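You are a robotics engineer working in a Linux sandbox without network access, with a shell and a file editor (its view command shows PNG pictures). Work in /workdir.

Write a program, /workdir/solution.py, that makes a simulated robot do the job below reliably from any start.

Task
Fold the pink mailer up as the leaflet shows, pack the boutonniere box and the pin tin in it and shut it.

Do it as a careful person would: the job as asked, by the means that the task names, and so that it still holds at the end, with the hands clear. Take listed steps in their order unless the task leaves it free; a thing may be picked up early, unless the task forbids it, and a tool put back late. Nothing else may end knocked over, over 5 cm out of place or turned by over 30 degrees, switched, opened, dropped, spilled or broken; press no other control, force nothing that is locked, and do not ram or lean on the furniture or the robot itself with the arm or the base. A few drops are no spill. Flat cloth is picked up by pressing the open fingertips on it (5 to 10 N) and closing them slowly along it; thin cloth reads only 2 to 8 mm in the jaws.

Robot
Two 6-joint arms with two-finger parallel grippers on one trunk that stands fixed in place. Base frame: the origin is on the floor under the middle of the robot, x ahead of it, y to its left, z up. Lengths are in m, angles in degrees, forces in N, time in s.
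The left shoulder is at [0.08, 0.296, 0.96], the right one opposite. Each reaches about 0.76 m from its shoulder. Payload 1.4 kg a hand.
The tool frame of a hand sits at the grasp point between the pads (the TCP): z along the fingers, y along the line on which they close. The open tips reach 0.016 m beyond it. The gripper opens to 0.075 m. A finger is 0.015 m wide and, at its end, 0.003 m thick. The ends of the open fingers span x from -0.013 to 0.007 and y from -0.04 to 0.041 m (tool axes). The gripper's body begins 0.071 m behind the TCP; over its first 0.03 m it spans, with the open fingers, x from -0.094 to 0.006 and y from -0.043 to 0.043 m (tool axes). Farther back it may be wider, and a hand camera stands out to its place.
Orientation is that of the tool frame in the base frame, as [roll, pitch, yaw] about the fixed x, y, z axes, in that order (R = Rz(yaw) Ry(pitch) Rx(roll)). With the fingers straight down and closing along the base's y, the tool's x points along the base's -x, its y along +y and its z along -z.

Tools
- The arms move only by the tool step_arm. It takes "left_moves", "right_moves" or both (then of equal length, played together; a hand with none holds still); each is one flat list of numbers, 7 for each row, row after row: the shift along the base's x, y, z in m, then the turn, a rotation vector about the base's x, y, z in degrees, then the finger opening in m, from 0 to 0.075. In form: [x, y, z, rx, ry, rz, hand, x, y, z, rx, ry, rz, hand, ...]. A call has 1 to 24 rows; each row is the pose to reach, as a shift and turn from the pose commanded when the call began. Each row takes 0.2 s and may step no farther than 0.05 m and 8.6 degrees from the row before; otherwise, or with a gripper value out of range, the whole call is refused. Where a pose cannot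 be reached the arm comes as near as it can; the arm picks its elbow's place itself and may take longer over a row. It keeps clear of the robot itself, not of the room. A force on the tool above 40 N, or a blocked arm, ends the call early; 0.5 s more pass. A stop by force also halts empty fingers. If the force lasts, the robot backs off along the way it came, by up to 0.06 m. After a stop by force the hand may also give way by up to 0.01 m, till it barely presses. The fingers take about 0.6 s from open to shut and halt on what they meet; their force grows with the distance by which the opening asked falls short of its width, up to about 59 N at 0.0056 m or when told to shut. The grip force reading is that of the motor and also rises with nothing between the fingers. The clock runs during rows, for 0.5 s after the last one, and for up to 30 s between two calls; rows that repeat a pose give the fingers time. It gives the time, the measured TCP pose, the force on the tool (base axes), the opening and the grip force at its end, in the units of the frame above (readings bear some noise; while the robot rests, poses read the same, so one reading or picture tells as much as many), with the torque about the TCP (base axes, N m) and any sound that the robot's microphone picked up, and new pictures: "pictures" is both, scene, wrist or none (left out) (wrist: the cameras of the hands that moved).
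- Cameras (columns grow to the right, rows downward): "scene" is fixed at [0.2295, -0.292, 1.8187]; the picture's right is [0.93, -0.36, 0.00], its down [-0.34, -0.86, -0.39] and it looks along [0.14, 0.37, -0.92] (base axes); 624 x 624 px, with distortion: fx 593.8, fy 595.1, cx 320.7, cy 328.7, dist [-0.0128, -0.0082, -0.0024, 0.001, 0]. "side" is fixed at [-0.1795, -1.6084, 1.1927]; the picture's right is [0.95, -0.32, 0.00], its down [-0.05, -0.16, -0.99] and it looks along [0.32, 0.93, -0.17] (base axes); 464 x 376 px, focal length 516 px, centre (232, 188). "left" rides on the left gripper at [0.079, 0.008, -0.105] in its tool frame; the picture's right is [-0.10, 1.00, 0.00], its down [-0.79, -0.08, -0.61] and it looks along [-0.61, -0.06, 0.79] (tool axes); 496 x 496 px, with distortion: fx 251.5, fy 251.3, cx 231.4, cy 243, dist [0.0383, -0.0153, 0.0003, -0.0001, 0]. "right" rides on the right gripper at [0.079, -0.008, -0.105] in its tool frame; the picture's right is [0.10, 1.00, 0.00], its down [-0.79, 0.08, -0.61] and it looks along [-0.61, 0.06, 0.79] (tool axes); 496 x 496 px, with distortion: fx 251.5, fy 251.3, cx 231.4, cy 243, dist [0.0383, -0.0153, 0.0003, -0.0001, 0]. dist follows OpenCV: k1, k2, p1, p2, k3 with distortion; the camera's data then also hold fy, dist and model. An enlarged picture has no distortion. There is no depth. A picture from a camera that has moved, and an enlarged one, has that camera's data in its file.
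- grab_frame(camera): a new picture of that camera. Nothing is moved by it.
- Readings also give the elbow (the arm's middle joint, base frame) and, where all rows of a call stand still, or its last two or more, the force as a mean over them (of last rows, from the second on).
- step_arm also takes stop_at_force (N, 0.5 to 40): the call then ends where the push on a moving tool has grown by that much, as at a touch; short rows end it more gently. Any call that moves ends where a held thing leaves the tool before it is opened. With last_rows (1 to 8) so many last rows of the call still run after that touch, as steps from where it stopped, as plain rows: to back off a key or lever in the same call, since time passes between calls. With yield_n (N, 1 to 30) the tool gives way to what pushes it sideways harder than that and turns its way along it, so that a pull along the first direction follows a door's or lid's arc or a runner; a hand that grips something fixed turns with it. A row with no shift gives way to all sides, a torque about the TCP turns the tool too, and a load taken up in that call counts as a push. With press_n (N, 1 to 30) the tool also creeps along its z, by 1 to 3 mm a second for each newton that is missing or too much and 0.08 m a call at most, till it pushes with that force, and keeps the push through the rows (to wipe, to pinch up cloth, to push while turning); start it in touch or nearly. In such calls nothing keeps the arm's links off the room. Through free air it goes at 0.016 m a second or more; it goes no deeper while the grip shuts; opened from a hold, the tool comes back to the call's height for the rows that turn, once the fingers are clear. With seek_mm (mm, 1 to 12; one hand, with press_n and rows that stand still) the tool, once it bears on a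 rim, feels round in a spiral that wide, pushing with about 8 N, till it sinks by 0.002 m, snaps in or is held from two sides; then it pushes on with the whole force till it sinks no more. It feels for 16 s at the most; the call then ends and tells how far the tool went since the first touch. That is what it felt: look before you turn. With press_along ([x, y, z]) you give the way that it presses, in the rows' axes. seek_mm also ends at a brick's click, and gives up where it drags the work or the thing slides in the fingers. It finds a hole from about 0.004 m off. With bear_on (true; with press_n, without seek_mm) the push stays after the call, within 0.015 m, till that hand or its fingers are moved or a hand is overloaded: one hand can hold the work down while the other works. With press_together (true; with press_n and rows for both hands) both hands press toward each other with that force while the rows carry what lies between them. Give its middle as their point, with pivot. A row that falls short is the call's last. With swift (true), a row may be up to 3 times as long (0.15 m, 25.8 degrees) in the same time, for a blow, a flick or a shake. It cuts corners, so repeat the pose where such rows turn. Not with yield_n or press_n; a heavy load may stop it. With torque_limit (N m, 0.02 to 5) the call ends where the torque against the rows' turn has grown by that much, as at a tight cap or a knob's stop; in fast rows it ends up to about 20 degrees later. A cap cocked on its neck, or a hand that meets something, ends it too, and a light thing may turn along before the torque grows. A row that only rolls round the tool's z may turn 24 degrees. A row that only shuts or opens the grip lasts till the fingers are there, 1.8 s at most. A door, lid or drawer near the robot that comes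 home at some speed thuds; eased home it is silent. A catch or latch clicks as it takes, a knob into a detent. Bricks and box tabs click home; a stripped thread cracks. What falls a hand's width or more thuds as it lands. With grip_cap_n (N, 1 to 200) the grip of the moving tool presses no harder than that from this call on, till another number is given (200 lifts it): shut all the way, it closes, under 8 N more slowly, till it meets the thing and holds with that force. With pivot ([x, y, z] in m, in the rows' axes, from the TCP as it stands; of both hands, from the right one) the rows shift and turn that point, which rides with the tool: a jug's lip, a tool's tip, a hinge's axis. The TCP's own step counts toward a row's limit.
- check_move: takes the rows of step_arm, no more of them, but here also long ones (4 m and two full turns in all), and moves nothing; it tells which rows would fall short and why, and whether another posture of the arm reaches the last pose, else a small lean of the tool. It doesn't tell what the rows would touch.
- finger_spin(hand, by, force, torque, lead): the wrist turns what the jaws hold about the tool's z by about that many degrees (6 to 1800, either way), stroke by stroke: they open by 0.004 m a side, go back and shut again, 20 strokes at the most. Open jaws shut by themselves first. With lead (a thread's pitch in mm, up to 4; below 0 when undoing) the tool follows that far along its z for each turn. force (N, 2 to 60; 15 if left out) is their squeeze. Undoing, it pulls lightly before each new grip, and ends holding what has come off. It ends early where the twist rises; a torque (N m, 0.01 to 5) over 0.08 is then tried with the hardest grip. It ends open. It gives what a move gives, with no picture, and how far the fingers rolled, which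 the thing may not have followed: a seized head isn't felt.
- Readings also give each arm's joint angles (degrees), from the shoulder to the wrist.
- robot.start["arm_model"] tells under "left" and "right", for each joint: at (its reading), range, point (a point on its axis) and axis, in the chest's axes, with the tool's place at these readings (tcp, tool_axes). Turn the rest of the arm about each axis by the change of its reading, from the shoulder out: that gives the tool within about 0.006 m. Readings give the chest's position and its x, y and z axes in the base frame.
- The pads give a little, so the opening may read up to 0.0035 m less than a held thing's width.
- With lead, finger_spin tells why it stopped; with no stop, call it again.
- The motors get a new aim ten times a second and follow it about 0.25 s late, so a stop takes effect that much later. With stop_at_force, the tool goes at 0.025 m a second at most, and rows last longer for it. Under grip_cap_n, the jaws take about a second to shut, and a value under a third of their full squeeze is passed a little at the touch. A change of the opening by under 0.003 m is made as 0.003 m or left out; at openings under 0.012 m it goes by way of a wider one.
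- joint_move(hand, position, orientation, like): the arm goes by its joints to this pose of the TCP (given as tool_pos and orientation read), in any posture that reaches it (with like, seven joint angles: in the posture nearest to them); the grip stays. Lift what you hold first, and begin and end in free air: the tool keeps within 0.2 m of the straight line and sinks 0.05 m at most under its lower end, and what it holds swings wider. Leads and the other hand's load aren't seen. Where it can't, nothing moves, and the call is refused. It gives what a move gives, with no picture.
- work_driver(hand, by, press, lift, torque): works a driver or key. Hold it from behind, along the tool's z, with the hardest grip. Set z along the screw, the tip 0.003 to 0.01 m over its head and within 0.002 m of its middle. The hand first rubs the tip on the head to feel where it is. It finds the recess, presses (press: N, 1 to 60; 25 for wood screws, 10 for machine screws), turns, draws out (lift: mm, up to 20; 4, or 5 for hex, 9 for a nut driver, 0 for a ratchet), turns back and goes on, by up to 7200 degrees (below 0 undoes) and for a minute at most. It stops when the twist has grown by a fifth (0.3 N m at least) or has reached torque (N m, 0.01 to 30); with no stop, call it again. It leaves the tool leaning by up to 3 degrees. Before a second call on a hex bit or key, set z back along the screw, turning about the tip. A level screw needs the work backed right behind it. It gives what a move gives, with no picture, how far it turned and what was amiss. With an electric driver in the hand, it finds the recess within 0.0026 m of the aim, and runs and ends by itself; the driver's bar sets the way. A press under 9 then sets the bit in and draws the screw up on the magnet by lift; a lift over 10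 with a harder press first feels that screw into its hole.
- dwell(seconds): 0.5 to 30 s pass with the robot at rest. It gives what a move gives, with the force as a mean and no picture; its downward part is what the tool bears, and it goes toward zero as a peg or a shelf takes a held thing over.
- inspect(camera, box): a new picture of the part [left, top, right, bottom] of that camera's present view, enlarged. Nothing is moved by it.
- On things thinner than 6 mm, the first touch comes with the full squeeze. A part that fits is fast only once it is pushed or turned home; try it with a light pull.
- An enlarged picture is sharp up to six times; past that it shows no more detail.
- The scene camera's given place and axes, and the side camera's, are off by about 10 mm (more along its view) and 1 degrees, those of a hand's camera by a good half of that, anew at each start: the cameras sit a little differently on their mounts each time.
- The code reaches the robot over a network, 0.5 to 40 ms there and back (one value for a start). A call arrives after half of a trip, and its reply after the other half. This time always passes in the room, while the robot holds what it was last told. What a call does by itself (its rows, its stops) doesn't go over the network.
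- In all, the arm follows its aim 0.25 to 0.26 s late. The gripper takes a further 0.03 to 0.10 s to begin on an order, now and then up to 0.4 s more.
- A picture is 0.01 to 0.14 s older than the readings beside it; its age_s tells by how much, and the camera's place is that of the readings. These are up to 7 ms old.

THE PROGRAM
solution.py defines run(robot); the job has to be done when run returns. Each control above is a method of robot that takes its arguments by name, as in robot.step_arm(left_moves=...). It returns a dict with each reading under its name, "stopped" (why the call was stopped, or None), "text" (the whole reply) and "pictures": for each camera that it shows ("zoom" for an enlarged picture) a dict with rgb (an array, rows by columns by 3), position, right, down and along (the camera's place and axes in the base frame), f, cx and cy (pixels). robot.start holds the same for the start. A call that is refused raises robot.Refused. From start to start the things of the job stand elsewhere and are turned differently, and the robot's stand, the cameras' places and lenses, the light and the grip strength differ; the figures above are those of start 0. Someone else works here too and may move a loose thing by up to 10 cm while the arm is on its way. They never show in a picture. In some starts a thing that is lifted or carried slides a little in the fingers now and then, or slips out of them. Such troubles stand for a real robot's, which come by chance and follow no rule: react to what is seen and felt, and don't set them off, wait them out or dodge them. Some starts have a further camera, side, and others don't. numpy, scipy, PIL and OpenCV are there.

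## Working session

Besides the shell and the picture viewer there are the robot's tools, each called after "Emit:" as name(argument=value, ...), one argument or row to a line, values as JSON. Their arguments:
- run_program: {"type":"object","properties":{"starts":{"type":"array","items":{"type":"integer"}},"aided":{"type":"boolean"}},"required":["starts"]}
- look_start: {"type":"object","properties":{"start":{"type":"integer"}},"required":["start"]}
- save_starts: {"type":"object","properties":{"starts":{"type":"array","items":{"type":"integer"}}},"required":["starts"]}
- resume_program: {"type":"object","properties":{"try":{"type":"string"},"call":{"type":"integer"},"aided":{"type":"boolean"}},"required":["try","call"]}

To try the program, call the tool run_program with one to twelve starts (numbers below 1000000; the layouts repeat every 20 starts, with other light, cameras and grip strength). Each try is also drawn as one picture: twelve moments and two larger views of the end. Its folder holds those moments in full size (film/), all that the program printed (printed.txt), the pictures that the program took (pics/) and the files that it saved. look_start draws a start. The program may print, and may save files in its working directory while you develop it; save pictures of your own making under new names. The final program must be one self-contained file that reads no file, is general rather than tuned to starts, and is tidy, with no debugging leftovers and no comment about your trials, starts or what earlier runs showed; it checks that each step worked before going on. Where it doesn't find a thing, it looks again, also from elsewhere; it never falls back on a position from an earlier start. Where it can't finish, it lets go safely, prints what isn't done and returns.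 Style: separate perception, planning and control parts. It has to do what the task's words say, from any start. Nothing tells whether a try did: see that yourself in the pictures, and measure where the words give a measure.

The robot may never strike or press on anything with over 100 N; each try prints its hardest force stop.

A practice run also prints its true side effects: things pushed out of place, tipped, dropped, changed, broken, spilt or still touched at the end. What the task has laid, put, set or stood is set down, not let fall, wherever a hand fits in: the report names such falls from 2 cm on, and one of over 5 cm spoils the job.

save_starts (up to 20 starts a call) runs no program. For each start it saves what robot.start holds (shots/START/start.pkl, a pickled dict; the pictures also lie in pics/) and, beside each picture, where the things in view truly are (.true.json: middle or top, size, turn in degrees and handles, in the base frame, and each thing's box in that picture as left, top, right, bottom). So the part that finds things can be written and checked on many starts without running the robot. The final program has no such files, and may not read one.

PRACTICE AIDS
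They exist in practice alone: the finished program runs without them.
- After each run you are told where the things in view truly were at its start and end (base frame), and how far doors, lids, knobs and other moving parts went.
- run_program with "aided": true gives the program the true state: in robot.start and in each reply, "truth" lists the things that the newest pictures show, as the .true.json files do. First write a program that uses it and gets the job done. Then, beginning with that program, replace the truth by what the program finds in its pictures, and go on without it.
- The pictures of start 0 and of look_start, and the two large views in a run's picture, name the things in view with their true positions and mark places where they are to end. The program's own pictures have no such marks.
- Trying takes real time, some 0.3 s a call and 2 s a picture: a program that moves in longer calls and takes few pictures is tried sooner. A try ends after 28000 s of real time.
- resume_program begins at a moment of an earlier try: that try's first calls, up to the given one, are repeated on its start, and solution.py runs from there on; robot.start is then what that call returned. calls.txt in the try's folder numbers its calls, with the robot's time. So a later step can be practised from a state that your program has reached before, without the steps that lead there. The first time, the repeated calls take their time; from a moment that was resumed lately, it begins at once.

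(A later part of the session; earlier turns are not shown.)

```bash
cd /workdir && cat src/e_job.py
```

```text
from d_control import *

# ======================================================================================
# The job
# ======================================================================================


class Unfinished(Exception):
    """A step could not be done."""


class Hands:
    """What all steps share: looking, going out and back, holding the card down, trying again."""

    def __init__(self, robot):
        self.belief = Belief({hand: Chain(robot.start, hand) for hand in SIDE})
        self.arms, self.eyes = Arms(robot, self.belief), Eyes(robot, self.belief)
        self.planner, self.holder = None, None

    def angle(self, hinge):
        return self.belief.angles[hinge]

    def picture(self, camera):
        return self.eyes.whole(camera, self.arms.reply)

    def look(self, *hands, shift=2.5, **doubts):
        return self.eyes.look(self.arms.reply, ["scene", *hands], shift, doubts)

    def glance(self, hand, shift=0.7, **doubts):
        return self.eyes.look(self.arms.reply, [hand], shift, doubts)[0]

    def withdraw(self, *hands):
        """Up, and out to where the hand's camera overlooks the mailer."""
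        ways, middle = {}, self.planner.home[1] if self.planner else 0
        for hand in hands:
            station = Aim(vec(380, middle + 225 * SIDE[hand], 175), jaws_along(hand, 35, 10), OPEN)
            ways[hand] = self.arms.way_over(hand, station, 175, WORLD)
        self.arms.play(ways, grip_cap_n=200)
        for hand in hands:
            self.arms.resync(hand)
            self.arms.trail[hand] = [self.arms.sent[hand]]

    def approach(self, hand, aim, height=150.0):
        """Go to an aim near the card and check from there that the card lies as believed."""
        self.arms.over(hand, aim, height)
        self.arms.move(hand, [aim] * 2)
        before = self.belief.pose
        self.glance(hand)
        if norm((self.belief.pose - before) * [1, 1, 3]) > 20:
            raise Blocked("the mailer has moved")

    @contextmanager
    def holding(self, hand, aim, force, lead_in=25.0, height=150.0):
        """Keep the card from sliding: a shut finger comes in along its axis and presses on it."""
        aim = aim._replace(tip=aim.tip + standoff(aim.axes, UP))
        self.approach(hand, aim.back(lead_in), height)
        self.arms.move(hand, [aim.back(15)], step=12)
        aim = self.arms.touch(hand, aim)
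        with self.pressing(hand, aim, force):
            yield
        self.arms.move(hand, [aim.plus(0, 0, 8).back(lead_in)], step=20)
        self.withdraw(hand)

    @contextmanager
    def pressing(self, hand, aim, force):
        force = vec(*force)
        self.arms.move(hand, [aim.pushing(force * k) for k in (0.25, 0.5, 0.75, 1)], step=6)
        self.holder = hand
        yield
        self.holder = None
        self.arms.move(hand, [aim.pushing(force * k) for k in (0.75, 0.5, 0.25, 0)], step=6)
        if not aim.width:
            self.arms.move(hand, [aim.plus(0, 0, 8)], step=5)

    def back_off(self, *hands):
        """After a mishap: the working hand goes back the way it came, then the one that holds."""
        for hand in sorted(hands, key=lambda hand: hand == self.holder):
            self.arms.retreat(hand)
        if self.holder in hands:
            self.holder = None

    def achieve(self, what, hand, act, check, good, enough=None, tries=3):
        """Act and look till the result is good; after the last try, enough will do."""
        for _ in range(tries):
            if good():
                return
            try:
                act()
            except Blocked:
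                self.back_off(hand)
            check()
        if not (enough or good)():
            raise Unfinished(what)

    def bend(self, what, hand, act, hinge, doubt, good, enough, **others):
        """Work a hinge till it rests at an angle that is good, or in the end at least enough."""
        self.achieve(what, hand, act, lambda: self.look(hand, **{hinge: doubt}, **others),
                     lambda: self.angle(hinge) >= good, lambda: self.angle(hinge) >= enough)


class Job(Hands):
    def __init__(self, robot):
        super().__init__(robot)
        self.places, self.first = {}, LEFT

    def steps(self):
        return [
            ("find the mailer", self.survey),
            ("slide the mailer before the robot", self.position),
            ("lift the lid", self.lift_lid),
            ("loosen the walls from the table", self.loosen_walls),
            ("fold up the back wall", self.back_wall),
            ("fold up the front wall", self.front_wall),
            ("fold in the first two ears", self.first_ears),
            ("fold in the other ears and roll the first side wall", self.first_side),
            ("roll the second side wall", self.second_side),
            ("pack the boutonniere box", lambda: self.pack(BOX)),
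            ("pack the pin tin", lambda: self.pack(TIN)),
            ("fold in the lid's wings", self.wings),
            ("tuck in and shut the lid", self.shut),
        ]

    # ---- Looking round

    def stand_aside(self):
        ways = {}
        for hand, s in SIDE.items():
            p, R, _ = self.arms.sent[hand]
            ways[hand] = [(vec(*p[:2], max(p[2], 965)), R, OPEN), (vec(170, 600 * s, 990), rz(60 * s) @ DOWN, OPEN)]
        self.arms.play(ways)

    def come_in(self):
        self.arms.play({hand: [(vec(360, 200 * s, 970), DOWN, OPEN)] for hand, s in SIDE.items()})

    def calibrate(self):
        """Show both hands' cameras the blank from several postures. Returns how well it fitted."""
        views = {hand: [] for hand in SIDE}
        for x, y, z, jaws, lean in [(360, 140, 130, jaws_across, (0, 0)), (420, 120, 70, jaws_across, (25, 10)),
                                    (400, 160, 90, jaws_across, (5, 45)), (420, 120, 150, jaws_along, (45, 0)),
                                    (360, 140, 70, jaws_along, (25, 25)), (380, 160, 70, jaws_along, (5, 0))]:
            self.arms.play({hand: [(*Aim(vec(x, y * s, z), jaws(hand, *lean)).tool(WORLD), OPEN)] * 2
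                            for hand, s in SIDE.items()}, picture=True)
            for hand in SIDE:
                views[hand].append(View(hand, self.arms.reply["pictures"][hand], self.arms.reply))
        for hand in SIDE:
            self.belief.see_fingertips(views[hand])
        shares = [[self.belief.see(view) for view in pair] for pair in zip(*views.values())]
        return np.median(shares, 0).min()

    def survey(self):
        blank = self.belief.clone()
        for _ in range(3):
            self.belief.adopt(blank)
            self.stand_aside()
            scene = self.picture("scene")
            self.belief.expect_pose(vec(400, 0, 0), 50, 20)
            self.belief.expect_pose(self.belief.search(scene, range(-180, 180, 5))[0], 12, 3)
            share = self.belief.see(scene)
            self.look(shift=0)
            self.come_in()
            if share > 0.4 and self.calibrate() > 0.5:
                break
            self.withdraw(*SIDE)
        else:
            raise Unfinished("the flat mailer is not to be seen")
        self.withdraw(*SIDE)
        self.belief.place(scene)
        covers = [to_world(self.belief.pose, corner_points(name)) for name in NAMES]
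        for thing in (BOX, TIN):
            self.places[thing] = find_thing(scene, thing, (450, 60), (320, 480))
            if self.places[thing] is None:
                self.locate(thing)
            covers.append(thing_points(thing, self.places[thing]))
        self.planner = Planner(self.belief.chains, Room(scene, covers))
        self.look(*SIDE)

    def locate(self, thing):
        """Find the box or the tin on the table: as the arms stand, with them aside, then by hand."""
        hand, table = thing.packer, ((450, 60), (320, 480))
        place = find_thing(self.picture("scene"), thing, *table)
        if place is None:
            self.stand_aside()
            place = find_thing(self.picture("scene"), thing, *table)
            self.come_in()
            for x, y in ((400, 300), (500, 300), (400, 150)):
                if place is None:
                    self.arms.move(hand, [Aim(vec(x, y * SIDE[hand], 230), jaws_across(hand), OPEN)] * 2, WORLD)
                    place = find_thing(self.picture(hand), thing, (x + 40, y * SIDE[hand]), (200, 200))
            self.withdraw(*SIDE)
        if place is None:
            raise Unfinished(f"the {thing.name} is not to be seen")
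        self.places[thing] = place

    # ---- Carrying the box and the tin

    def holds(self, thing):
        return abs(self.arms.width(thing.packer) - thing.width) < 5

    def pick(self, thing, backs, obstacles=None):
        """Take a thing from the table and lift it a little. Returns the grasp and its lean back."""
        hand, arms = thing.packer, self.arms
        for _ in range(5):
            place = self.places[thing]
            choices = [choice for choice in self.planner.grasps(thing, place, backs, obstacles)[:5] if choice[0] > -25]
            if self.planner.is_far(thing, place) and not (choices and choices[0][0] > 12):
                self.draw_in(thing)
                continue
            reached = (c for c in choices if arms.can_reach(
                hand, [grasp(thing, place, *c[1:]).plus(0, 0, up) for up in (70, 0)], WORLD))
            choice = next(reached, choices[0] if choices else None)
            if choice is None:
                raise Unfinished(f"the {thing.name} is out of reach")
            _, yaw, back = choice
            above = grasp(thing, place, yaw, back).plus(0, 0, 55)
            arms.over(hand, above, 175, WORLD)
            arms.move(hand, [above] * 2, WORLD)
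            view = self.picture(hand)
            self.belief.see(view)
            seen = find_thing(view, thing, place[:2], (50, 50))
            if seen is not None:
                self.places[thing], turn = seen, wrap(seen[2] - place[2], 180)
                if norm(seen[:2] - place[:2]) > 25 or abs(turn) > 15:
                    continue
                aim = grasp(thing, seen, yaw + turn, back)
                arms.move(hand, [aim.plus(0, 0, 35), aim.plus(0, 0, 6)], WORLD, step=12)
                arms.settle(hand, aim, WORLD)
                arms.jaws(hand, thing.width - 16, 15)
                aim = aim._replace(jaws=thing.width - 16)
                if self.holds(thing):
                    arms.move(hand, [aim.plus(0, 0, 18)], WORLD, step=10)
                if self.holds(thing):
                    return aim, back
                arms.jaws(hand, OPEN)
            self.withdraw(hand)
            self.locate(thing)
        raise Unfinished(f"the {thing.name} could not be picked up")

    def draw_in(self, thing):
        """Hook two fingertips behind a thing that lies too far out, and draw it nearer."""
        hand, arms = thing.packer, self.arms
        hook, drawn = self.planner.hook(thing, self.places[thing])
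        arms.over(hand, hook.plus(0, 0, 40), 90, WORLD)
        arms.settle(hand, hook, WORLD)
        arms.move(hand, [drawn, drawn._replace(tip=(3 * drawn.tip + hook.tip) / 4).plus(0, 0, 45)], WORLD, step=10)
        self.withdraw(hand)
        self.look()
        self.locate(thing)

    def set_down(self, thing, aim, frame=None):
        """Lower a carried thing and let go. Returns whether it was still in the fingers."""
        hand, arms = thing.packer, self.arms
        aim = aim._replace(jaws=thing.width - 16)
        if self.holds(thing):
            arms.resync(hand)
            arms.move(hand, [aim.plus(0, 0, 12)], frame, step=12)
            arms.settle(hand, aim.plus(0, 0, 1), frame)
        held = self.holds(thing)
        arms.jaws(hand, thing.width + 8)
        arms.move(hand, [aim.opened(thing.width + 8).plus(0, 0, 85)], frame, step=12)
        self.withdraw(hand)
        return held

    def park(self, thing, spot):
        """Move a thing out of the way of the folding, to where it can be packed from."""
        hand = thing.packer
        backs = [back for back in (-25, 0, 20, 35) if self.planner.grasps(thing, spot, [back])[0][0] > 0]
        aim, back = self.pick(thing, backs or [35])
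        end = grasp(thing, spot, self.planner.grasps(thing, spot, [back])[0][1], back)._replace(jaws=aim.jaws)
        self.arms.move(hand, [aim.plus(0, 0, 22), end.plus(0, 0, 22)], WORLD, step=20, turn=6)
        self.places[thing] = spot
        if not self.set_down(thing, end, WORLD):
            self.locate(thing)

    def pack(self, thing):
        hand, arms = thing.packer, self.arms
        for _ in range(3):
            self.recentre()
            aim, _ = self.pick(thing, [35], self.planner.standing_card())
            berth = Aim(vec(*thing.berth, CARD + 0.5 + thing.hold), jaws_across(hand, 35), jaws=aim.jaws)
            beside = berth._replace(tip=vec(-8, 225 * SIDE[hand], thing.hold + 25))
            outward = max(0, 225 - SIDE[hand] * to_local(self.belief.pose, aim.tip)[1]) * SIDE[hand]
            way = [arms.row_for(hand, aim.plus(0, y, 25), WORLD) for y in (0, outward)]
            arms.play({hand: [*way, arms.row_for(hand, beside)]}, 20, 6)
            self.look()
            if self.holds(thing):
                arms.move(hand, [beside.level(berth.tip[2] + 80), berth.plus(-6, 0, 80)], step=20)
                held = self.set_down(thing, berth)
            else:
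                held = False
                arms.jaws(hand, OPEN)
                self.withdraw(hand)
            scene = self.look()[0]
            middle = to_world(self.belief.pose, [0, 0, 0])[:2]
            if held or find_thing(scene, thing, middle, (40, 60), CARD) is not None:
                return
            self.locate(thing)
        raise Unfinished(f"the {thing.name} is not in the mailer")

    # ---- Placing the flat blank

    def prise(self, flap, good=17):
        """Bend a flat flap up far enough for a finger to get under it."""
        _, back, hand = self.planner.prise(flap, self.belief.pose, self.belief.angles)
        (path, span), arms, top = prise_path(flap, hand, back), self.arms, 34

        def act():
            self.approach(hand, path(-2.5).plus(0, 0, 35), 60 if arms.here(hand).tip[2] < 100 else 150)
            z = arms.touch(hand, path(-2.5)).tip[2]

            def at(roll, width, jaws, force=20):
                return path(roll).level(z)._replace(width=width, jaws=jaws, force=(0, 0, -force))

            arms.move(hand, [at(-2.5, OPEN, OPEN, 10), at(-2.5, OPEN, OPEN)])
            arms.move(hand, [at(-2.5, span, span - 8)] * 5, grip_cap_n=10)
            width, roll = arms.width(hand), -2.5
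            if width > span - 6:
                arms.move(hand, [at(a, width - a / 25, span - 14) for a in np.linspace(roll, top, 7)[1:]])
                arms.wait(4)
                roll = top
            rolls = np.linspace(roll, min(roll, top - 20), 4)
            arms.move(hand, [at(roll, 70, OPEN)] * 2 + [at(a, OPEN, OPEN, f) for a, f in zip(rolls[1:], (12, 6, 0))],
                      grip_cap_n=200)
< truncated lines 323-471 >
... self.belief.angles)
        for _ in range(2):
            if self.lies_at(goal, 18, 6):
                break
            hand, front = LEFT if self.belief.pose[1] > goal[1] + 40 else RIGHT, self.angle("F")
            with self.front_gripped(hand) as aim:
                way = glide(self.belief.pose, goal, 4)
                self.arms.play({hand: [self.arms.row_for(hand, aim.plus(0, 0, 2), pose) for pose in way]}, 10, 3)
                self.belief.expect_pose(goal, 8, 4)
            self.look(*SIDE, **{} if "F" in self.eyes.fixed else {"F": (front + 3, front - 10, 100)})

    # ---- Ears and side walls

    def base_held(self, hand):
        return self.holding(hand, Aim(vec(-7, 42 * SIDE[hand], CARD), jaws_across(hand, 29, 10)), (0, 0, -22), 100)

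    def ear(self, hand, wall):
        arms, s, ear = self.arms, SIDE[hand], hand[0] + wall + "E"

        def act():
            path, start = ear_path(hand, wall, self.belief.angles), self.angle(ear)
            entry = path(start).plus(14 if wall == "B" else -14, 0, 0)
            self.approach(hand, entry.plus(-10, 45 * s, 0) if wall == "B" else entry.plus(0, 0, 30))
            arms.move(hand, [entry], step=10)
            lead = arms.follow(hand, path, [start, *np.linspace(start + 10, 157, 13)])
            arms.wait(10)
            arms.ease_back(hand, path, range(147, 70, -10), lead)
            arms.move(hand, [path(72).back(20).plus(0, 0, 60)], step=12)
            self.withdraw(hand)

        now = self.angle(wall)
        self.bend("an ear does not stay in", hand, act, ear, (92, -30, 120), 72, 55, **{wall: (now - 3, now - 18, 96)})

    def first_ears(self):
        self.recentre()
        if min(self.angle(self.first[0] + ear) for ear in ("FE", "BE")) < 72:
            with self.base_held(OTHER[self.first]):
                for wall in "FB":
                    self.ear(self.first, wall)

    def square_walls(self, hand):
        """Bring back and front wall upright, for a side wall closes only over square ears."""
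        arms, s = self.arms, SIDE[hand]

        def pull_back():
            axes = jaws_along(hand, 38, 12)

            def at(wall, lid):
                return Aim(on_panel({"B": wall, "L": lid}, "K", [276, 50 * s, 0]), axes, 50, -near_finger(axes))

            wall, lid = self.angle("B"), self.angle("L")
            arms.move(hand, [at(90, 0)._replace(tip=vec(0, 200 * s, 280))])
            arms.over(hand, at(wall, lid).plus(16, 0, 0), 280)
            arms.move(hand, [at(min(wall + 3, 88), lid), at(88, lid + 2), at(91, lid + 10)], step=5)
            arms.wait(3)
            arms.move(hand, [at(86, lid)], step=3)
            arms.move(hand, [at(86, lid).plus(0, 0, 45)], step=10)
            arms.move(hand, [at(90, 0)._replace(tip=vec(-30, 200 * s, 260))])
            self.withdraw(hand)

        def push_front():
            def at(a):
                axes = jaws_along(hand, 28, 28)
                return Aim(on_panel({"F": a}, "F", [-108, 60 * s, 0]) + standoff(axes, outside({"F": a}, "F")), axes)

            entry = at(self.angle("F")).plus(-12, 0, 0)
            self.approach(hand, entry)
            arms.move(hand, [at(90).plus(10, -4 * s, 4)], step=4)
            arms.wait(3)
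            arms.move(hand, [entry], step=3)
            self.withdraw(hand)

        self.bend("the back wall leans out", hand, pull_back, "B", (90, 66, 102), 86, 80)
        self.bend("the front wall leans out", hand, push_front, "F", (91, 66, 104), 86, 80)

    def side_wall(self, hand):
        """Three passes: stand the outer wall up, crease its top, roll the inner wall into its slots."""
        arms, s = self.arms, SIDE[hand]
        outer, top, inner = (hand[0] + k for k in "OTI")

        def folds():
            return [self.angle(k) for k in (outer, top, inner)]

        def stand_up():
            path = wall_path(hand, 49, raise_stages(self.angle(inner)))
            self.approach(hand, path(0).plus(0, 18 * s, 22))
            arms.settle(hand, path(0).plus(0, 18 * s, 2))
            arms.move(hand, [path(0).plus(0, 0, 1)], step=5)
            lead = arms.follow(hand, path, np.arange(0.5, 4.1, 0.5))
            arms.wait(3)
            arms.ease_back(hand, path, (3.5, 3, 2.5, 2, 1.6), lead)
            arms.move(hand, [path(1.6).plus(0, 25 * s, 0)] * 2)

        def crease():
            path = wall_path(hand, 20, crease_stages(*folds()))
            self.near(hand, path(0).plus(0, 20 * s, 0))
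            arms.settle(hand, path(0))
            lead = arms.follow(hand, path, np.arange(1, 7.1, 0.5), most=24)
            arms.wait(5)
            arms.move(hand, [path(7).plus(*lead * k) for k in (0.8, 0.6)], step=5)
            arms.ease_back(hand, path, np.arange(7.5, 12.1, 0.5), lead * 0.6)
            arms.move(hand, [path(12).plus(0, 20 * s, 20)] * 2)

        def roll():
            path = wall_path(hand, 49, roll_stages(*folds()))
            self.near(hand, path(0).plus(0, 15 * s, 15))
            arms.settle(hand, path(0))
            arms.follow(hand, path, np.arange(1, 8.1, 0.5), most=12)
            astride = Aim(vec(-12, 84.8 * s, path(8).tip[2]), path(8).axes, 18)
            self.latch(hand, astride)
            arms.jaws(hand, 26)
            arms.settle(hand, astride.opened(26))
            arms.move(hand, [astride.opened(26).plus(0, 0, 70)], step=15)
            self.withdraw(hand)

        def check_roll():
            self.belief.expect(top, 80, 3)
            self.look(hand, **{outer: (90, 20, 94), inner: (99, -10, 110)})
            if not latched():
                both = self.angle(top) + self.angle(inner)
                self.belief.expect(top, min(50, both / 2), 8)
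                self.belief.expect(inner, both - min(50, both / 2), 8)
                self.look(hand)

        def latched():
            return self.angle(outer) > 83 and self.angle(top) + self.angle(inner) > 166

        def check_crease():
            self.belief.expect(top, 47, 5)
            self.look(hand, **{outer: (42, 10, 70), inner: (23, -30, 60)})

        self.belief.loosen(**{top: 2})
        self.bend("a side wall does not stand up", hand, stand_up, outer, (46, 0, 70), 30, 22,
                  **{inner: (self.angle(inner) + 7, 0, 50)})
        self.achieve("the top of a side wall is not creased", hand, crease, check_crease,
                     lambda: self.angle(top) + self.angle(inner) > 52)
        self.achieve("a side wall's tabs do not hold", hand, roll, check_roll, latched)
        square = {outer: 90, "F": 90, "B": 89.5, hand[0] + "FE": 90, hand[0] + "BE": 90}
        for hinge, angle in (square | {top: 80, inner: 99}).items():
            self.belief.expect(hinge, angle, 0.7)
            self.eyes.fixed.add(hinge)

    def near(self, hand, aim):
        """Go to an aim beside the mailer: straight if the hand is there already, else from above."""
        if norm(self.arms.tip(hand) - aim.tip) > 110:
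            self.approach(hand, aim)
        self.arms.move(hand, [aim], step=15)
        self.arms.resync(hand)

    def latch(self, hand, astride):
        """Pinch the two walls together, then draw the inner one down till its tabs click."""
        arms = self.arms
        arms.heard = ""
        for _ in range(4):
            arms.move(hand, [astride], step=6)
            arms.jaws(hand, 2, 35)
            arms.jaws(hand, 15)
            if "click" not in arms.heard:
                arms.jaws(hand, 2, 8)
            pinch = arms.here(hand)
            arms.resync(hand)
            for force in (6, 12, 18, 24, 30):
                done = "click" in arms.heard
                arms.move(hand, [pinch.pushing((0, 0, -force))], step=4)
                if done:
                    break
            arms.move(hand, [pinch], step=5)
            arms.jaws(hand, 18)
            if "click" in arms.heard:
                break

    def top_held(self, hand):
        """Pressing on a side wall's top also seats its tabs."""
        s = SIDE[hand]
        return self.holding(hand, Aim(vec(-5, 85 * s, 68), jaws_across(hand, 5, 28)), (0, -6 * s, -29), 35)

    def first_side(self):
        hand = OTHER[self.first]
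        self.recentre()
        if hand[0] + "O" not in self.eyes.fixed:
            with self.base_held(self.first):
                for wall in "FB":
                    self.ear(hand, wall)
                if self.angle(hand[0] + "O") < 20:
                    self.square_walls(hand)
                self.side_wall(hand)

    def second_side(self):
        hand, arms, wing = self.first, self.arms, self.first[0] + "W"

        def flatten_wing():
            path = unwing_path(hand, self.belief.angles)
            self.approach(hand, path(0).plus(-15, 0, 0).back(30))
            arms.move(hand, [path(0).plus(-15, 0, 0)])
            lead = arms.follow(hand, path, np.linspace(0, 1, 6), most=22)
            arms.wait(5)
            arms.ease_back(hand, path, (0.8, 0.6, 0.4, 0.2), lead)
            arms.move(hand, [path(0.2).back(60)], step=10)
            self.withdraw(hand)

        self.recentre()
        if hand[0] + "O" not in self.eyes.fixed:
            with self.base_held(OTHER[hand]):
                self.achieve("a wing stands in the side wall's way", hand, flatten_wing,
                             lambda: self.look(hand, L=(0, -14, 10), **{wing: (-4, -24, 34)}),
                             lambda: self.angle(wing) < 4, lambda: self.angle(wing) < 10)
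                self.side_wall(hand)

    # ---- The lid

    def wings(self):
        arms = self.arms
        self.recentre()
        for hand, s in SIDE.items():
            wing = hand[0] + "W"

            def act():
                path, start = wing_path(hand, self.belief.angles), self.angle(wing)
                self.approach(hand, path(start).plus(16, 45 * s, 20), 170)
                arms.move(hand, [path(start).plus(16, 0, 0)], step=12)
                arms.settle(hand, path(start).plus(4, 0, 0))
                lead = arms.follow(hand, path, np.linspace(start + 8, 157, 15), most=16)
                arms.wait(10)
                arms.ease_back(hand, path, range(147, 70, -10), lead)
                arms.move(hand, [path(72).plus(0, 50 * s, 20)], step=12)
                self.withdraw(hand)

            if self.angle(wing) < 87:
                with self.front_gripped(OTHER[hand]) as aim, \
                        self.pressing(OTHER[hand], aim, (0, 4.5 * s, -14)):
                    self.bend("a wing does not stay in", hand, act, wing, (92, -14, 116), 87, 80, L=(0, -12, 12))

    def shut(self):
        hand, arms = LEFT, self.arms

        def crease_tuck():
            grip = tuck_grip(hand, self.angle("L"), self.angle("K")).opened(50)
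            arms.move(hand, [grip.back(70).plus(0, 60, 0), grip.back(70)])
            arms.resync(hand)
            arms.move(hand, [grip.back(70)] * 2)
            self.glance(hand)
            lid, tuck = self.angle("L"), self.angle("K")
            arms.settle(hand, tuck_grip(hand, lid, tuck).opened(50))
            if 1 < arms.jaws(hand, 0, 30) < 7:
                arms.move(hand, [tuck_grip(hand, lid - 12 * u, tuck + (92 - tuck) * u) for u in np.linspace(0, 1, 14)[1:]])
                arms.wait(10)
                arms.move(hand, [tuck_grip(hand, lid - 12 * u, 55 + 37 * u) for u in np.linspace(1, 0, 7)[1:]])
                tuck = 55
            arms.jaws(hand, 40)
            arms.move(hand, [tuck_grip(hand, lid, tuck).opened(40).back(70)] * 2, step=15)
            arms.resync(hand)

        def swing():
            path = shut_path(hand, self.angle("L"), self.angle("K"))
            arms.move(hand, [path(0).plus(0, 0, 55)])
            arms.resync(hand)
            arms.move(hand, [path(0).plus(0, 0, 20)], step=15)
            arms.settle(hand, path(0).plus(0, 0, 4))
            lead = arms.follow(hand, path, np.arange(0, 10.1, 0.5), most=14, gain=0.6)
            path = lid_home_path(hand, path(10).width)
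            arms.follow(hand, path, (72, 74, 76, 78, 82, 86, 89, 90), most=8, gain=0.5, lead=lead / 2)
            arms.wait(2)
            arms.move(hand, [path(90).pushing((0, 0, 0)).plus(0, 0, up) for up in (4, 20, 100)], step=10)
            self.withdraw(hand)

        def press():
            def at(a):
                return Aim(on_panel({"B": 90.5, "L": a}, "L", [215, 0, -2]), jaws_across(hand, 15, 15))

            start = self.angle("L")
            self.approach(hand, at(start).plus(0, 0, 30))
            for a, force in zip(np.linspace(min(start + 5, 90), 90, 5), (2, 4, 6, 9, 12)):
                arms.move(hand, [at(a).pushing((0, 0, -force))], step=4)
            arms.wait(8)
            arms.move(hand, [at(90).plus(0, 0, 5)], step=5)
            self.withdraw(hand)

        def check_swing():
            self.belief.expect("K", 90, 8)
            self.look(hand, L=(88, 0, 94))
            if self.angle("L") < 70:
                self.look(hand, K=(70, 30, 120))

        self.recentre()
        with self.top_held(hand):
            arms.wait(1)
        with self.top_held(OTHER[hand]):
            self.bend("the tuck is not creased", hand, crease_tuck, "K", (53, -6, 76), 44, 36, L=(0, -14, 14))
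            self.achieve("the tuck is not inside the front wall", hand, swing, check_swing, lambda: self.angle("L") > 70)
            self.achieve("the lid is not quite shut", hand, press, check_swing, lambda: self.angle("L") > 87.5,
                         lambda: self.angle("L") > 84)
        arms.wait(5)
        self.look(*SIDE, L=(90, 40, 94))
        if self.angle("L") < 84:
            raise Blocked("the lid has sprung up")

    # ---- All of it

    def find_again(self):
        """Look with every hinge in doubt that is not latched; if that fails, with the arms aside."""
        doubts = {k: (a, a - 30, min(a + 20, 120)) for k, a in self.belief.angles.items()
                  if k not in self.eyes.fixed and k[1:] != "T" and abs(a) > 4}
        try:
            self.look(*SIDE, shift=8, **doubts)
        except Lost:
            self.stand_aside()
            try:
                self.look(shift=8, **doubts)
            finally:
                self.come_in()
                self.withdraw(*SIDE)

    def do(self, step):
        """Run a step; after a mishap, back off, look, and take the step up again."""
        reason = None
        for _ in range(4):
            try:
                if reason and self.planner:
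                    self.find_again()
                return step()
            except Mishap as why:
                reason = why
                self.back_off(*SIDE)
        raise Unfinished(reason)


def run(robot):
    job = Job(robot)
    steps = job.steps()
    for index, (_, step) in enumerate(steps):
        try:
            job.do(step)
        except (Unfinished, robot.Refused) as why:
            job.back_off(*SIDE)
            print(f"Stopped: {why}. Not done:", "; ".join(name for name, _ in steps[index:]))
            return
    print("The mailer is folded, packed and shut.")
```

```bash
cd /workdir && sed -n 320,475p src/e_job.py
```

```text
            rolls = np.linspace(roll, min(roll, top - 20), 4)
            arms.move(hand, [at(roll, 70, OPEN)] * 2 + [at(a, OPEN, OPEN, f) for a, f in zip(rolls[1:], (12, 6, 0))],
                      grip_cap_n=200)
            arms.move(hand, [at(rolls[-1], OPEN, OPEN, 0).plus(0, 0, 4)], step=4)
            arms.move(hand, [path(rolls[-1]).plus(0, 0, 30), path(-2.5).plus(0, 0, 55), path(-2.5).plus(0, 0, 55)], step=15)
            arms.resync(hand)

        if self.angle(flap) < good:
            self.achieve("a flap does not come off the table", hand, act,
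                         lambda: self.look(hand, **{flap: (min(self.angle(flap) + 9, 22), 0, 34)}),
                         lambda: self.angle(flap) >= good, lambda: self.angle(flap) >= 12, tries=4)
            self.withdraw(hand)

    def drag(self, slide):
        """Grip the raised flap by its faces and slide the blank along the table."""
        hand, arms, flap = side_of(slide.flap), self.arms, slide.flap
        path = scoop_path(flap, self.angle(flap), slide.hold_back)
        entry = path(0).plus(0, 28 * SIDE[hand], 0)
        self.approach(hand, entry.plus(0, 0, 25))
        arms.settle(hand, entry.plus(0, 0, 1))
        arms.move(hand, [path(u) for u in np.linspace(0, 1, 6)], step=5)
        for _ in range(2 if 1 < arms.jaws(hand, 0, 25) < 7 else 0):
            held, start = arms.here(hand), self.belief.pose
            arms.resync(hand)
            arms.play({hand: [arms.row_for(hand, held, pose) for pose in glide(start, slide.goal, 6)]}, 10, 2.5)
            self.belief.expect_pose(slide.goal, 8, 4)
            self.look(**{flap: (40, 20, 52)})
            if self.lies_at(slide.goal, 6, 2):
                break
        arms.jaws(hand, 8)
        path = scoop_path(flap, 20, slide.hold_back)
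        arms.move(hand, [path(u) for u in (0.75, 0.5, 0.25, 0)] + [path(0).plus(0, 35 * SIDE[hand], 3)], step=6)
        self.withdraw(hand)
        self.look(*SIDE, shift=6, **{flap: (24, 0, 40)})

    def lies_at(self, goal, shift, turn):
        return near_pose(self.belief.pose, goal, shift, turn)

    def position(self):
        for _ in range(5):
            self.first = max(SIDE, key=lambda hand: self.angle(hand[0] + "W") + 5 * SIDE[hand])
            slide, moves = self.planner.arrange(self.belief.pose, self.first, self.places)
            for thing, spot in moves.items():
                self.park(thing, spot)
            if slide is None:
                return
            self.prise(slide.flap)
            self.drag(slide)
            scene = self.picture("scene")
            for thing, place in self.places.items():
                seen = find_thing(scene, thing, place[:2], (120, 120))
                self.places[thing] = place if seen is None else seen
        raise Unfinished("the blank does not lie where it can be folded")

    # ---- Back and front wall

    def lift_lid(self):
        """A finger under a wing swings the lid up, which gives the back wall its first crease."""
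        hand, arms, s = self.first, self.arms, SIDE[self.first]
        wing, way, path = hand[0] + "W", under_wing(hand), lid_path(hand, 102, (86, 64), 5)

        def act():
            self.prise(wing, 15)
            with self.holding(OTHER[hand], Aim(vec(-18, -18 * s, CARD), jaws_along(OTHER[hand], 14, 17)), (0, 0, -20)):
                self.approach(hand, way[0].plus(0, 0, 20))
                arms.settle(hand, way[0])
                arms.move(hand, way[1:], step=6)
                lead = arms.follow(hand, path, range(18, 109, 9), most=18)
                arms.wait(5)
                arms.ease_back(hand, path, (95, 80, 65, 50, 42, 35, 28), lead)
                arms.move(hand, [path(28).plus(0, 90 * s, 0)], step=15)
                self.withdraw(hand)
            for hinge in ("L", "K", "lBE", "rBE", OTHER[hand][0] + "W"):
                self.belief.loosen(**{hinge: 2})

        for _ in range(3):
            if self.angle("B") < 35:
                act()
                self.look(*SIDE, B=(52, 0, 76), **{wing: (25, 0, 50)})
        if self.angle("B") < 30:
            raise Unfinished("the lid does not stay up")

    def loosen_walls(self):
        """Prise up the side flaps, slide the mailer farther out now that its lid clears the
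        leaflet, and prise up the front wall."""
        for flap in ("lI", "rI"):
            self.prise(flap)
        angles = self.belief.angles
        goal = self.planner.farthest(self.belief.pose, self.planner.home, angles, [behind_lid(self.first, angles["B"])[1]])
        goal[0] = max(goal[0], 404)
        for _ in range(3):
            if not self.lies_at(goal, 10, 3):
                self.drag(self.planner.slides(self.belief.pose, goal, angles, ("lI", "rI"))[0][1])
        self.prise("F")

    def back_wall(self):
        """Card springs back, so each wall is folded far past square and held there a while."""
        hand, arms, s = self.first, self.arms, SIDE[self.first]

        def act():
            path, beside, start = behind_lid(hand, self.angle("B"))
            self.approach(hand, beside)
            arms.move(hand, [path(start)], step=15)
            lead = arms.follow(hand, path, np.linspace(start + 14, 148, 10), most=28)
            arms.wait(8)
            arms.ease_back(hand, path, range(140, 55, -10), lead)
            arms.move(hand, [path(60).plus(0, 135 * s, 0)], step=20)
            self.withdraw(hand)

        if self.angle("B") < 78:
            with self.holding(OTHER[hand], Aim(vec(0, -143 * s, CARD), jaws_across(OTHER[hand], 15, 25)), (0, 0, -24)):
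                self.bend("the back wall does not stay up", hand, act, "B", (85, 40, 100), 78, 70,
                          lBE=(-10, -30, 6), rBE=(-10, -30, 6))

    def front_wall(self):
        hand, arms, s = self.first, self.arms, SIDE[self.first]

        def act():
            start = self.angle("F")
            path = front_path(hand, start)
            self.approach(hand, path(start).plus(-18, 0, 25))
            arms.settle(hand, path(start).plus(-18, 0, 1))
            arms.move(hand, [path(start).plus(-2, 0, 0)], step=5)
            lead = arms.follow(hand, path, [*np.arange(start, 60, 6), *np.linspace(max(65, start), 150, 10)])
            arms.wait(20)
            arms.ease_back(hand, path, range(140, 60, -10), lead)
            arms.move(hand, [path(65).plus(-20, 0, 40)], step=10)
            self.withdraw(hand)

        if self.angle("F") < 74:
            with self.holding(OTHER[hand], Aim(vec(23, -38 * s, CARD), jaws_along(OTHER[hand], 30, 10)), (0, 0, -26), 60):
                self.bend("the front wall does not stay up", hand, act, "F", (81, 0, 100), 74, 66,
                          lFE=(-18, -36, 6), rFE=(-18, -36, 6))

    @contextmanager
    def front_gripped(self, hand):
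        """Hold the front wall by its faces, from above."""
        arms = self.arms
        aim = Aim(on_panel(self.belief.angles, "F", [-97, 30 * SIDE[hand], CARD / 2]), jaws_along(hand, 35), 30)
        self.approach(hand, aim.plus(0, 0, 50))
        arms.settle(hand, aim)
        if not 1 < arms.jaws(hand, 0, 45) < 7:
            raise Blocked("the front wall was missed")
        arms.resync(hand)
        yield aim._replace(jaws=0)
        arms.jaws(hand, 30)
        arms.move(hand, [arms.here(hand).plus(0, 0, 60)], step=15)
        self.withdraw(hand)

    def recentre(self):
        """Slide the mailer back by its front wall if it has wandered."""
        goal = self.planner.farthest(self.belief.pose, self.planner.home, self.belief.angles)
        for _ in range(2):
            if self.lies_at(goal, 18, 6):
                break
            hand, front = LEFT if self.belief.pose[1] > goal[1] + 40 else RIGHT, self.angle("F")
```

```bash
cd /workdir && cat dev.py; cat lg.sh; cat src/d_control.py
```

```text
"""dev harness: logs belief against truth, keeps checkpoints and looks"""
import sys,os,re,pickle,time,glob,traceback,inspect as insp,zlib
sys.path.insert(0,'/workdir/src'); sys.path.insert(0,'/workdir')
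import numpy as np, cv2
import e_job as E
from e_job import *
from lib import short
np.set_printoptions(suppress=True,linewidth=200,precision=1)
LOG=None
def log(*a):
    LOG.write(f"[{PX.n} t{PX.t:.0f}] "+' '.join(str(x) for x in a)+'\n'); LOG.flush()
def where(skip=2):
    return '>'.join([f.function for f in insp.stack()[skip:] if f.filename.endswith('e_job.py') and f.function not in('do','<lambda>','achieve','bend','look','glance')][::-1][-3:])
class Proxy:
    def __init__(s,robot,n=0): s.r=robot; s.start=robot.start; s.Refused=robot.Refused; s.n=n; s.t=robot.start.get('t',0); s.T={}; s.A={}; s.shots=[]; s.things={}; s.pose=None
    def __getattr__(s,k):
        if k.startswith('__'): raise AttributeError(k)
        f=getattr(s.r,k)
        def g(**a):
            s.n+=1
            try: r=f(**a)
            except s.Refused as e:
                log('REFUSED',k,str(e)[:200],where()); raise
            s.t=r.get('t',s.t)
            if k=='check_move':
                if 'fall short' in r['text']: log('check',r['text'][:150].replace('\n',' / '))
                return r
            odd=[l for l in r['text'].split('\n') if re.search('stopped in|can: row|heard',l)]
            if odd or r.get('stopped'): log('NOTE',str(r.get('stopped'))[:100],'|',' / '.join(odd)[-140:],where())
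            if r.get('pictures') and 'truth' in r: s.track(r['truth'])
            if r.get('pictures'): s.shots.append((k,a.get('camera'),r))
            return r
        return g
    def track(s,truth):
        T={short(t['name'].replace('pink mailer ','')).replace('lid','L').replace('pink mailer','base'):t for t in truth}
        for k,v in T.items():
            if 'now' in v and k in PANELS: s.A[k]=v['now']
            if k in(BOX.name,TIN.name): s.things[k]=vec(v['centre'][0]*1000,v['centre'][1]*1000,v['yaw'],v['centre'][2]*1000-730)
        s.T=T
        def cen(k):
            P=np.array(PANELS[k][3]); c=(P.min(0)+P.max(0))/2
            return {'lW':(176.5,101),'rW':(176.5,-101),'lI':(0,192),'rI':(0,-192)}.get(k,(np.sign(c[0])*87.7,np.sign(c[1])*110) if k[-1]=='E' else c)
        ks=[k for k in T if k in PANELS and all(c in T for c in lineage(k))]
        if len(ks)<3:
            if 'base' in T: s.pose=vec(*np.array(T['base']['centre'][:2])*1000,wrap(T['base']['yaw']+90))
            return
        A=np.array([on_panel(s.A,k,[*cen(k),1.5])[:2] for k in ks]); B=np.array([T[k]['centre'][:2] for k in ks])*1000
        a=A-A.mean(0); b=B-B.mean(0); th=np.degrees(np.arctan2((a[:,0]*b[:,1]-a[:,1]*b[:,0]).sum(),(a*b).sum()))
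        s.pose=vec(*(B.mean(0)-rz(th)[:2,:2]@A.mean(0)),th)
def pack(r):
    r={k:v for k,v in r.items() if k not in('text',)}
    r['pictures']={k:{**p,'rgb':cv2.imencode('.png',p['rgb'])[1]} for k,p in r['pictures'].items()}; return r
def unpack(r):
    return {**r,'pictures':{k:{**p,'rgb':cv2.imdecode(p['rgb'],1)} for k,p in r['pictures'].items()}}
def report(b):
    A=b.angles; s=' '.join(f"{k}={A[k]:.0f}"+(f"({PX.A[k]:.0f}{'' if k in PX.T else '?'}{'!' if abs(PX.A[k]-A[k])>6 else ''})" if k in PX.A and abs(PX.A[k]-A[k])>1.5 else '') for k in HINGES if abs(A[k])>2.5 or abs(PX.A.get(k,0))>2.5)
    return f"{b.pose} d{b.pose-PX.pose if PX.pose is not None else ''} {s}"
def patch():
    look0=Eyes.look; upd0=Belief.update; shares=[]
    def update(s,v,d):
        r=upd0(s,v,d); shares.append(np.round(np.array(r)*100).astype(int).tolist()); return r
    Belief.update=update
    def look(s,reply,cameras,shift,doubts):
        b=s.belief; pre=(b.x.copy(),b.P.copy(),dict(b.seen_at),set(s.fixed)); PX.shots=[]; shares.clear(); t=time.process_time()
        v=look0(s,reply,cameras,shift,doubts); t=time.process_time()-t
        log('look',where(),''.join(c[0] for c in cameras),*shares,report(b),f'cpu{t:.1f}')
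        pickle.dump(dict(pre=pre,post=(b.x.copy(),b.P.copy()),reply={k:x for k,x in reply.items() if k!='pictures'},cameras=cameras,shift=shift,doubts=doubts,shots=[(k,c,pack(r)) for k,c,r in PX.shots],A=dict(PX.A),seen=set(PX.T),pose=PX.pose,where=where()),open(f'looks/{PX.n:04d}.pkl','wb'))
        return v
    Eyes.look=look
    touch0=Arms.touch
    def touch(s,hand,aim):
        r=touch0(s,hand,aim); log('touch',where(),hand[0],aim.tip,'tip',s.tip(hand,aim.finger),'F',s.reply[hand+'_wrist_force']); return r
    Arms.touch=touch
    jaws0=Arms.jaws
    def jaws(s,hand,width,cap=200):
        r=jaws0(s,hand,width,cap); log('jaws',where(),hand[0],width,cap,f'-> {r:.1f}'); return r
    Arms.jaws=jaws
    fol0=Arms.follow
    def follow(s,hand,path,stations,**k):
        stations=list(stations); r=fol0(s,hand,path,stations,**k); a=path(stations[-1]); log('follow',where(),hand[0],'aim',a.tip,'tip',s.tip(hand,a.finger),'lead',r,'F',s.reply[hand+'_wrist_force']); return r
    Arms.follow=follow
    ft0=E.find_thing
    def find(view,thing,middle,span,floor=0.0):
        r=ft0(view,thing,middle,span,floor); log('find',where(),thing.name[:3],view.hand,r,'true',PX.things.get(thing.name)); return r
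    E.find_thing=find
    bo0=Hands.back_off
    def back_off(s,*h):
        log('BACK OFF',h,where(),str(sys.exc_info()[1])[:100]); return bo0(s,*h)
    Hands.back_off=back_off
def save(job,name):
    keep=job.arms.robot; job.arms.robot=job.eyes.robot=None; reply=job.arms.reply; job.arms.reply={k:v for k,v in reply.items() if k!='pictures'}
    open(name,'wb').write(zlib.compress(pickle.dumps((job,PX.n,PX.A,PX.things)),1)); job.arms.robot=job.eyes.robot=keep; job.arms.reply=reply
def load(name): return pickle.loads(zlib.decompress(open(name,'rb').read()))
def run(robot,upto=99,resume=None,extra=None):
    """resume: (try folder, step index)"""
    global LOG,PX
    LOG=open('log.txt','w'); os.makedirs('looks',exist_ok=True); PX=Proxy(robot); patch(); first=0
    if resume:
        job,PX.n,PX.A,PX.things=load(f'/workdir/runs/{resume[0]}/ck{resume[1]}.z'); first=resume[1]; job.arms.robot=job.eyes.robot=PX
        if hasattr(job,'upgrade'): job.upgrade()
    else: job=Job(PX)
    if extra: return extra(job)
    for i,(name,step) in list(enumerate(job.steps()))[first:]:
        save(job,f'ck{i}.z'); log('=====',i,name)
        if i>upto: break
        try: job.do(step)
        except (Unfinished,robot.Refused) as why:
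            log('UNFINISHED',why); print('UNFINISHED',name,why); return
        except Exception:
            log('CRASH',traceback.format_exc()); print('CRASH',name,traceback.format_exc()[-400:]); return
    log('END'); print('ok',report(job.belief))
#!/bin/bash
# lg.sh RUN_DIR [grep-pattern]: compact log
grep -E "${2:-.}" /workdir/runs/$1/log.txt | sed -E 's/ +/ /g; s/\[ /[/g; s/ \]/]/g; s/ cpu.*//; s/^\[([0-9]+) t[0-9]+\]/\1/; s/([0-9])\.[0-9]*([] ,])/\1\2/g; s/, /,/g' | cut -c1-${3:-170}
from c_plan import *

# ======================================================================================
# Control
# ======================================================================================


class Blocked(Mishap):
    """An arm was stopped by force or could not go where it was sent."""


def between(a, b, step, turn):
    """Rows from one (TCP, axes, opening) to another, none longer than step and turn."""
    spin = rotvec(b[1] @ a[1].T)
    count = int(max(norm(b[0] - a[0]) / step, norm(spin) / turn)) + 1
    return [(a[0] + (b[0] - a[0]) * u, rotation(spin * u) @ a[1], a[2] + (b[2] - a[2]) * u)
            for u in np.arange(1, count + 1) / count]


def apart(a, b):
    return norm(a[0] - b[0]) + norm(rotvec(a[1] @ b[1].T))


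class Arms:
    """Moves the true fingertips, by way of the belief about how the arms misread them."""

    def __init__(self, robot, belief):
        self.robot, self.belief, self.reply, self.heard = robot, belief, robot.start, ""
        self.sent = {hand: (*read_arm(self.reply, hand)[1:], min(OPEN, self.width(hand))) for hand in SIDE}
        self.trail = {hand: [self.sent[hand]] for hand in SIDE}

    # ---- readings

    def width(self, hand):
        return self.reply[hand + "_width"] * 1000

    def upward_force(self, hand):
        return self.reply[hand + "_wrist_force"][2]

    def tip(self, hand, finger=0, frame=None):
        p, R = self.belief.true_tool(hand, *read_arm(self.reply, hand))
        return to_local(self.belief.pose if frame is None else frame, p + R @ [0, finger * self.width(hand) / 2, TIP])

    def here(self, hand):
        """The present pose as an aim."""
        R = self.belief.true_tool(hand, *read_arm(self.reply, hand))[1]
        return Aim(self.tip(hand), rz(-self.belief.pose[2]) @ R, self.sent[hand][2])

    # ---- rows

    def row_for(self, hand, aim, frame=None):
        """What to command so that the fingers truly get there and push with the aim's force."""
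        frame = self.belief.pose if frame is None else frame
        chain, q = self.belief.chains[hand], read_arm(self.reply, hand)[0]
        p, R = goal, goal_axes = aim.tool(frame)
        for _ in range(3):
            q = chain.inverse(p, R, q)[0]
            true, true_axes = self.belief.true_tool(hand, q, p, R)
            p, R = p + goal - true, goal_axes @ true_axes.T @ R
        if any(aim.force):
            pad = p + R @ [0, aim.finger * aim.width / 2, TIP]
            p, R = chain.shifted(q, chain.give(q, pad, rz(frame[2]) @ aim.force), p, R)
        return p, rotation(rotvec(R)), aim.width if aim.jaws is None else aim.jaws

    def _numbers(self, hand, rows):
        p0, R0, _ = self.sent[hand]
        return [float(x) for p, R, width in rows
                for x in (*(p - p0) / 1000, *rotvec(R @ R0.T), np.clip(width, 0, OPEN) / 1000)]

    def _record(self, hand, rows):
        """Keep the way that a hand came, with its loops cut out."""
        trail = self.trail[hand]
        for row in rows:
            again = [i for i, old in enumerate(trail) if norm(old[0] - row[0]) < 3 and apart(old, row) < 4]
            trail[again[0] if again else len(trail):] = [row]

    def _call(self, rows, options):
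        """One call of the robot. Returns how many of its rows were played, and what ended it early."""
        moves = {hand + "_moves": self._numbers(hand, part) for hand, part in rows.items()}
        self.reply = self.robot.step_arm(**moves, **options)
        self.heard += self.reply.get("heard") or ""
        early = re.search(r"(?:stopped in|can:) row (\d+)", self.reply["text"])
        count = len(next(iter(rows.values())))
        count = min(count, int(early.group(1))) if early else count
        for hand, part in rows.items():
            self._record(hand, part[:count])
            self.sent[hand] = part[count - 1]
            if early or self.reply["stopped"]:
                self.resync(hand)
        return count, str(self.reply["stopped"] or ("short" if early else ""))

    def play(self, ways, step=40.0, turn=8.0, picture=False, **options):
        """Play each hand's rows together. A row that falls short is left out."""
        rows = {hand: [row for a, b in zip([self.sent[hand], *way], way) for row in between(a, b, step, turn)]
                for hand, way in ways.items()}
        count = max(map(len, rows.values()))
        rows = {hand: part + part[-1:] * (count - len(part)) for hand, part in rows.items()}
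        done, mishaps = 0, 0
        while done < count:
            shot = {"pictures": "wrist"} if picture and done + 24 >= count else {}
            played, why = self._call({hand: part[done:done + 24] for hand, part in rows.items()}, options | shot)
            done += played
            if not why:
                continue
            mishaps += 1
            off = max(apart(self.sent[hand], part[done - 1]) for hand, part in rows.items())
            if "force" in why or "block" in why or mishaps > 6 or off > 60:
                raise Blocked(why)
            if done < count or "left the tool" in why:
                done = min(done, count - 1)
                leads = {hand: between(self.sent[hand], part[done], 45, 8) for hand, part in rows.items()}
                lead = max(map(len, leads.values()))
                rows = {hand: leads[hand] + [part[done]] * (lead - len(leads[hand])) + part[done + 1:]
                        for hand, part in rows.items()}
                done, count = 0, lead + count - done - 1

    def can_reach(self, hand, aims, frame):
        rows = [self.row_for(hand, aim, frame) for aim in aims]
        try:
            return "fall short" not in self.robot.check_move(**{hand + "_moves": self._numbers(hand, rows)})["text"]
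        except self.robot.Refused:
            return False

    # ---- motions

    def resync(self, hand):
        """Count further moves from where the arm has got to, which takes out its lag."""
        self.sent[hand] = (*read_arm(self.reply, hand)[1:], self.sent[hand][2])

    def move(self, hand, aims, frame=None, **options):
        self.play({hand: [self.row_for(hand, aim, frame) for aim in aims]}, **options)

    def wait(self, seconds):
        self.reply = self.robot.dwell(seconds=seconds)
        self.heard += self.reply.get("heard") or ""

    def jaws(self, hand, width, cap=200):
        """Open or shut the jaws and wait till they stand. Returns the opening."""
        row = (*self.sent[hand][:2], width)
        self.play({hand: [row] * 4}, grip_cap_n=cap)
        for _ in range(4):
            before = self.width(hand)
            if abs(before - width) < 1:
                break
            self.play({hand: [row]})
            if abs(self.width(hand) - before) < 0.25:
                break
        return self.width(hand)

    def settle(self, hand, aim, frame=None):
        """Bring the tip to rest on an aim in free air."""
        self.move(hand, [aim], frame, step=8)
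        for _ in range(3):
            if np.abs(aim.tip - self.tip(hand, aim.finger, frame)).max() < 0.8:
                break
            self.resync(hand)
            self.move(hand, [aim], frame, step=8)
        if norm(aim.tip - self.tip(hand, aim.finger, frame)) > 8:
            raise Blocked("something is in the way")

    def aloft(self, hand, aim, height, frame=None):
        """The row for a place above an aim, turned toward an easy posture as far as the wrist needs."""
        p, R, width = self.row_for(hand, aim.level(max(height, aim.tip[2])), frame)
        spin = rotvec(jaws_along(hand, 20, 25) @ R.T)
        turned = (rotation(spin * u) @ R for u in np.linspace(0, 1, 8))
        return p, next((axes for axes in turned if self.belief.chains[hand].slack(p, axes) > 3), R), width

    def way_over(self, hand, aim, height, frame=None):
        """Rows that reach an aim from above, crossing no lower than height. A wide turn goes the
        way round that the joints allow."""
        now, chain = self.here(hand), self.belief.chains[hand]
        first = self.aloft(hand, now, height) if now.tip[2] < height - 5 else self.sent[hand]
        last, middle = self.aloft(hand, aim, height, frame), []
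        if norm(rotvec(last[1] @ first[1].T)) > 110:
            halfway = (chain.inverse(*first[:2])[0] + chain.inverse(*last[:2])[0]) / 2
            middle = [((first[0] + last[0]) / 2, chain.forward(halfway)[1], last[2])]
        return [first, *middle, last, self.row_for(hand, aim, frame)]

    def over(self, hand, aim, height=150.0, frame=None):
        self.play({hand: self.way_over(hand, aim, height, frame)})
        self.resync(hand)

    def touch(self, hand, aim):
        """Feel down for the surface that is expected at an aim; returns the aim on it."""
        self.settle(hand, aim.plus(0, 0, 9))
        self.move(hand, [aim.plus(0, 0, 5)], step=4)
        free = self.upward_force(hand)
        for drop in np.arange(2.5, -10, -1.5):
            self.move(hand, [aim.plus(0, 0, drop)])
            if self.upward_force(hand) > min(free, 2) + 4.5:
                break
        return aim.level(np.clip(self.tip(hand, aim.finger)[2], aim.tip[2] - 5, aim.tip[2] + 4) - 0.5)

    def follow(self, hand, path, stations, most=32.0, gain=0.85, lead=(0, 0, 0)):
        """Step along a path against the card, leading the soft arm by what it lags."""
        lead = vec(*lead)
        for station in stations:
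            aim = path(station)
            self.move(hand, [aim.plus(*lead)], step=8, turn=5)
            lead = lead + gain * (aim.tip - self.tip(hand, aim.finger))
            lead *= min(1, most / (norm(lead) + 1e-9))
        return lead

    def ease_back(self, hand, path, stations, lead):
        """Go back along a path with the card as it springs, letting the lead run out."""
        fading = np.linspace(0.85, -0.4, len(stations)).clip(0)
        self.move(hand, [path(u).plus(*lead * k) for u, k in zip(stations, fading)], step=12)

    def retreat(self, hand):
        """After a mishap, go back the way that the hand came."""
        way = self.trail[hand][::-1]
        for start in range(0, len(way), 8):
            try:
                self.play({hand: way[start:start + 8]}, step=15, grip_cap_n=200)
            except Blocked:
                continue
        self.resync(hand)
        self.trail[hand] = [self.sent[hand]]
```

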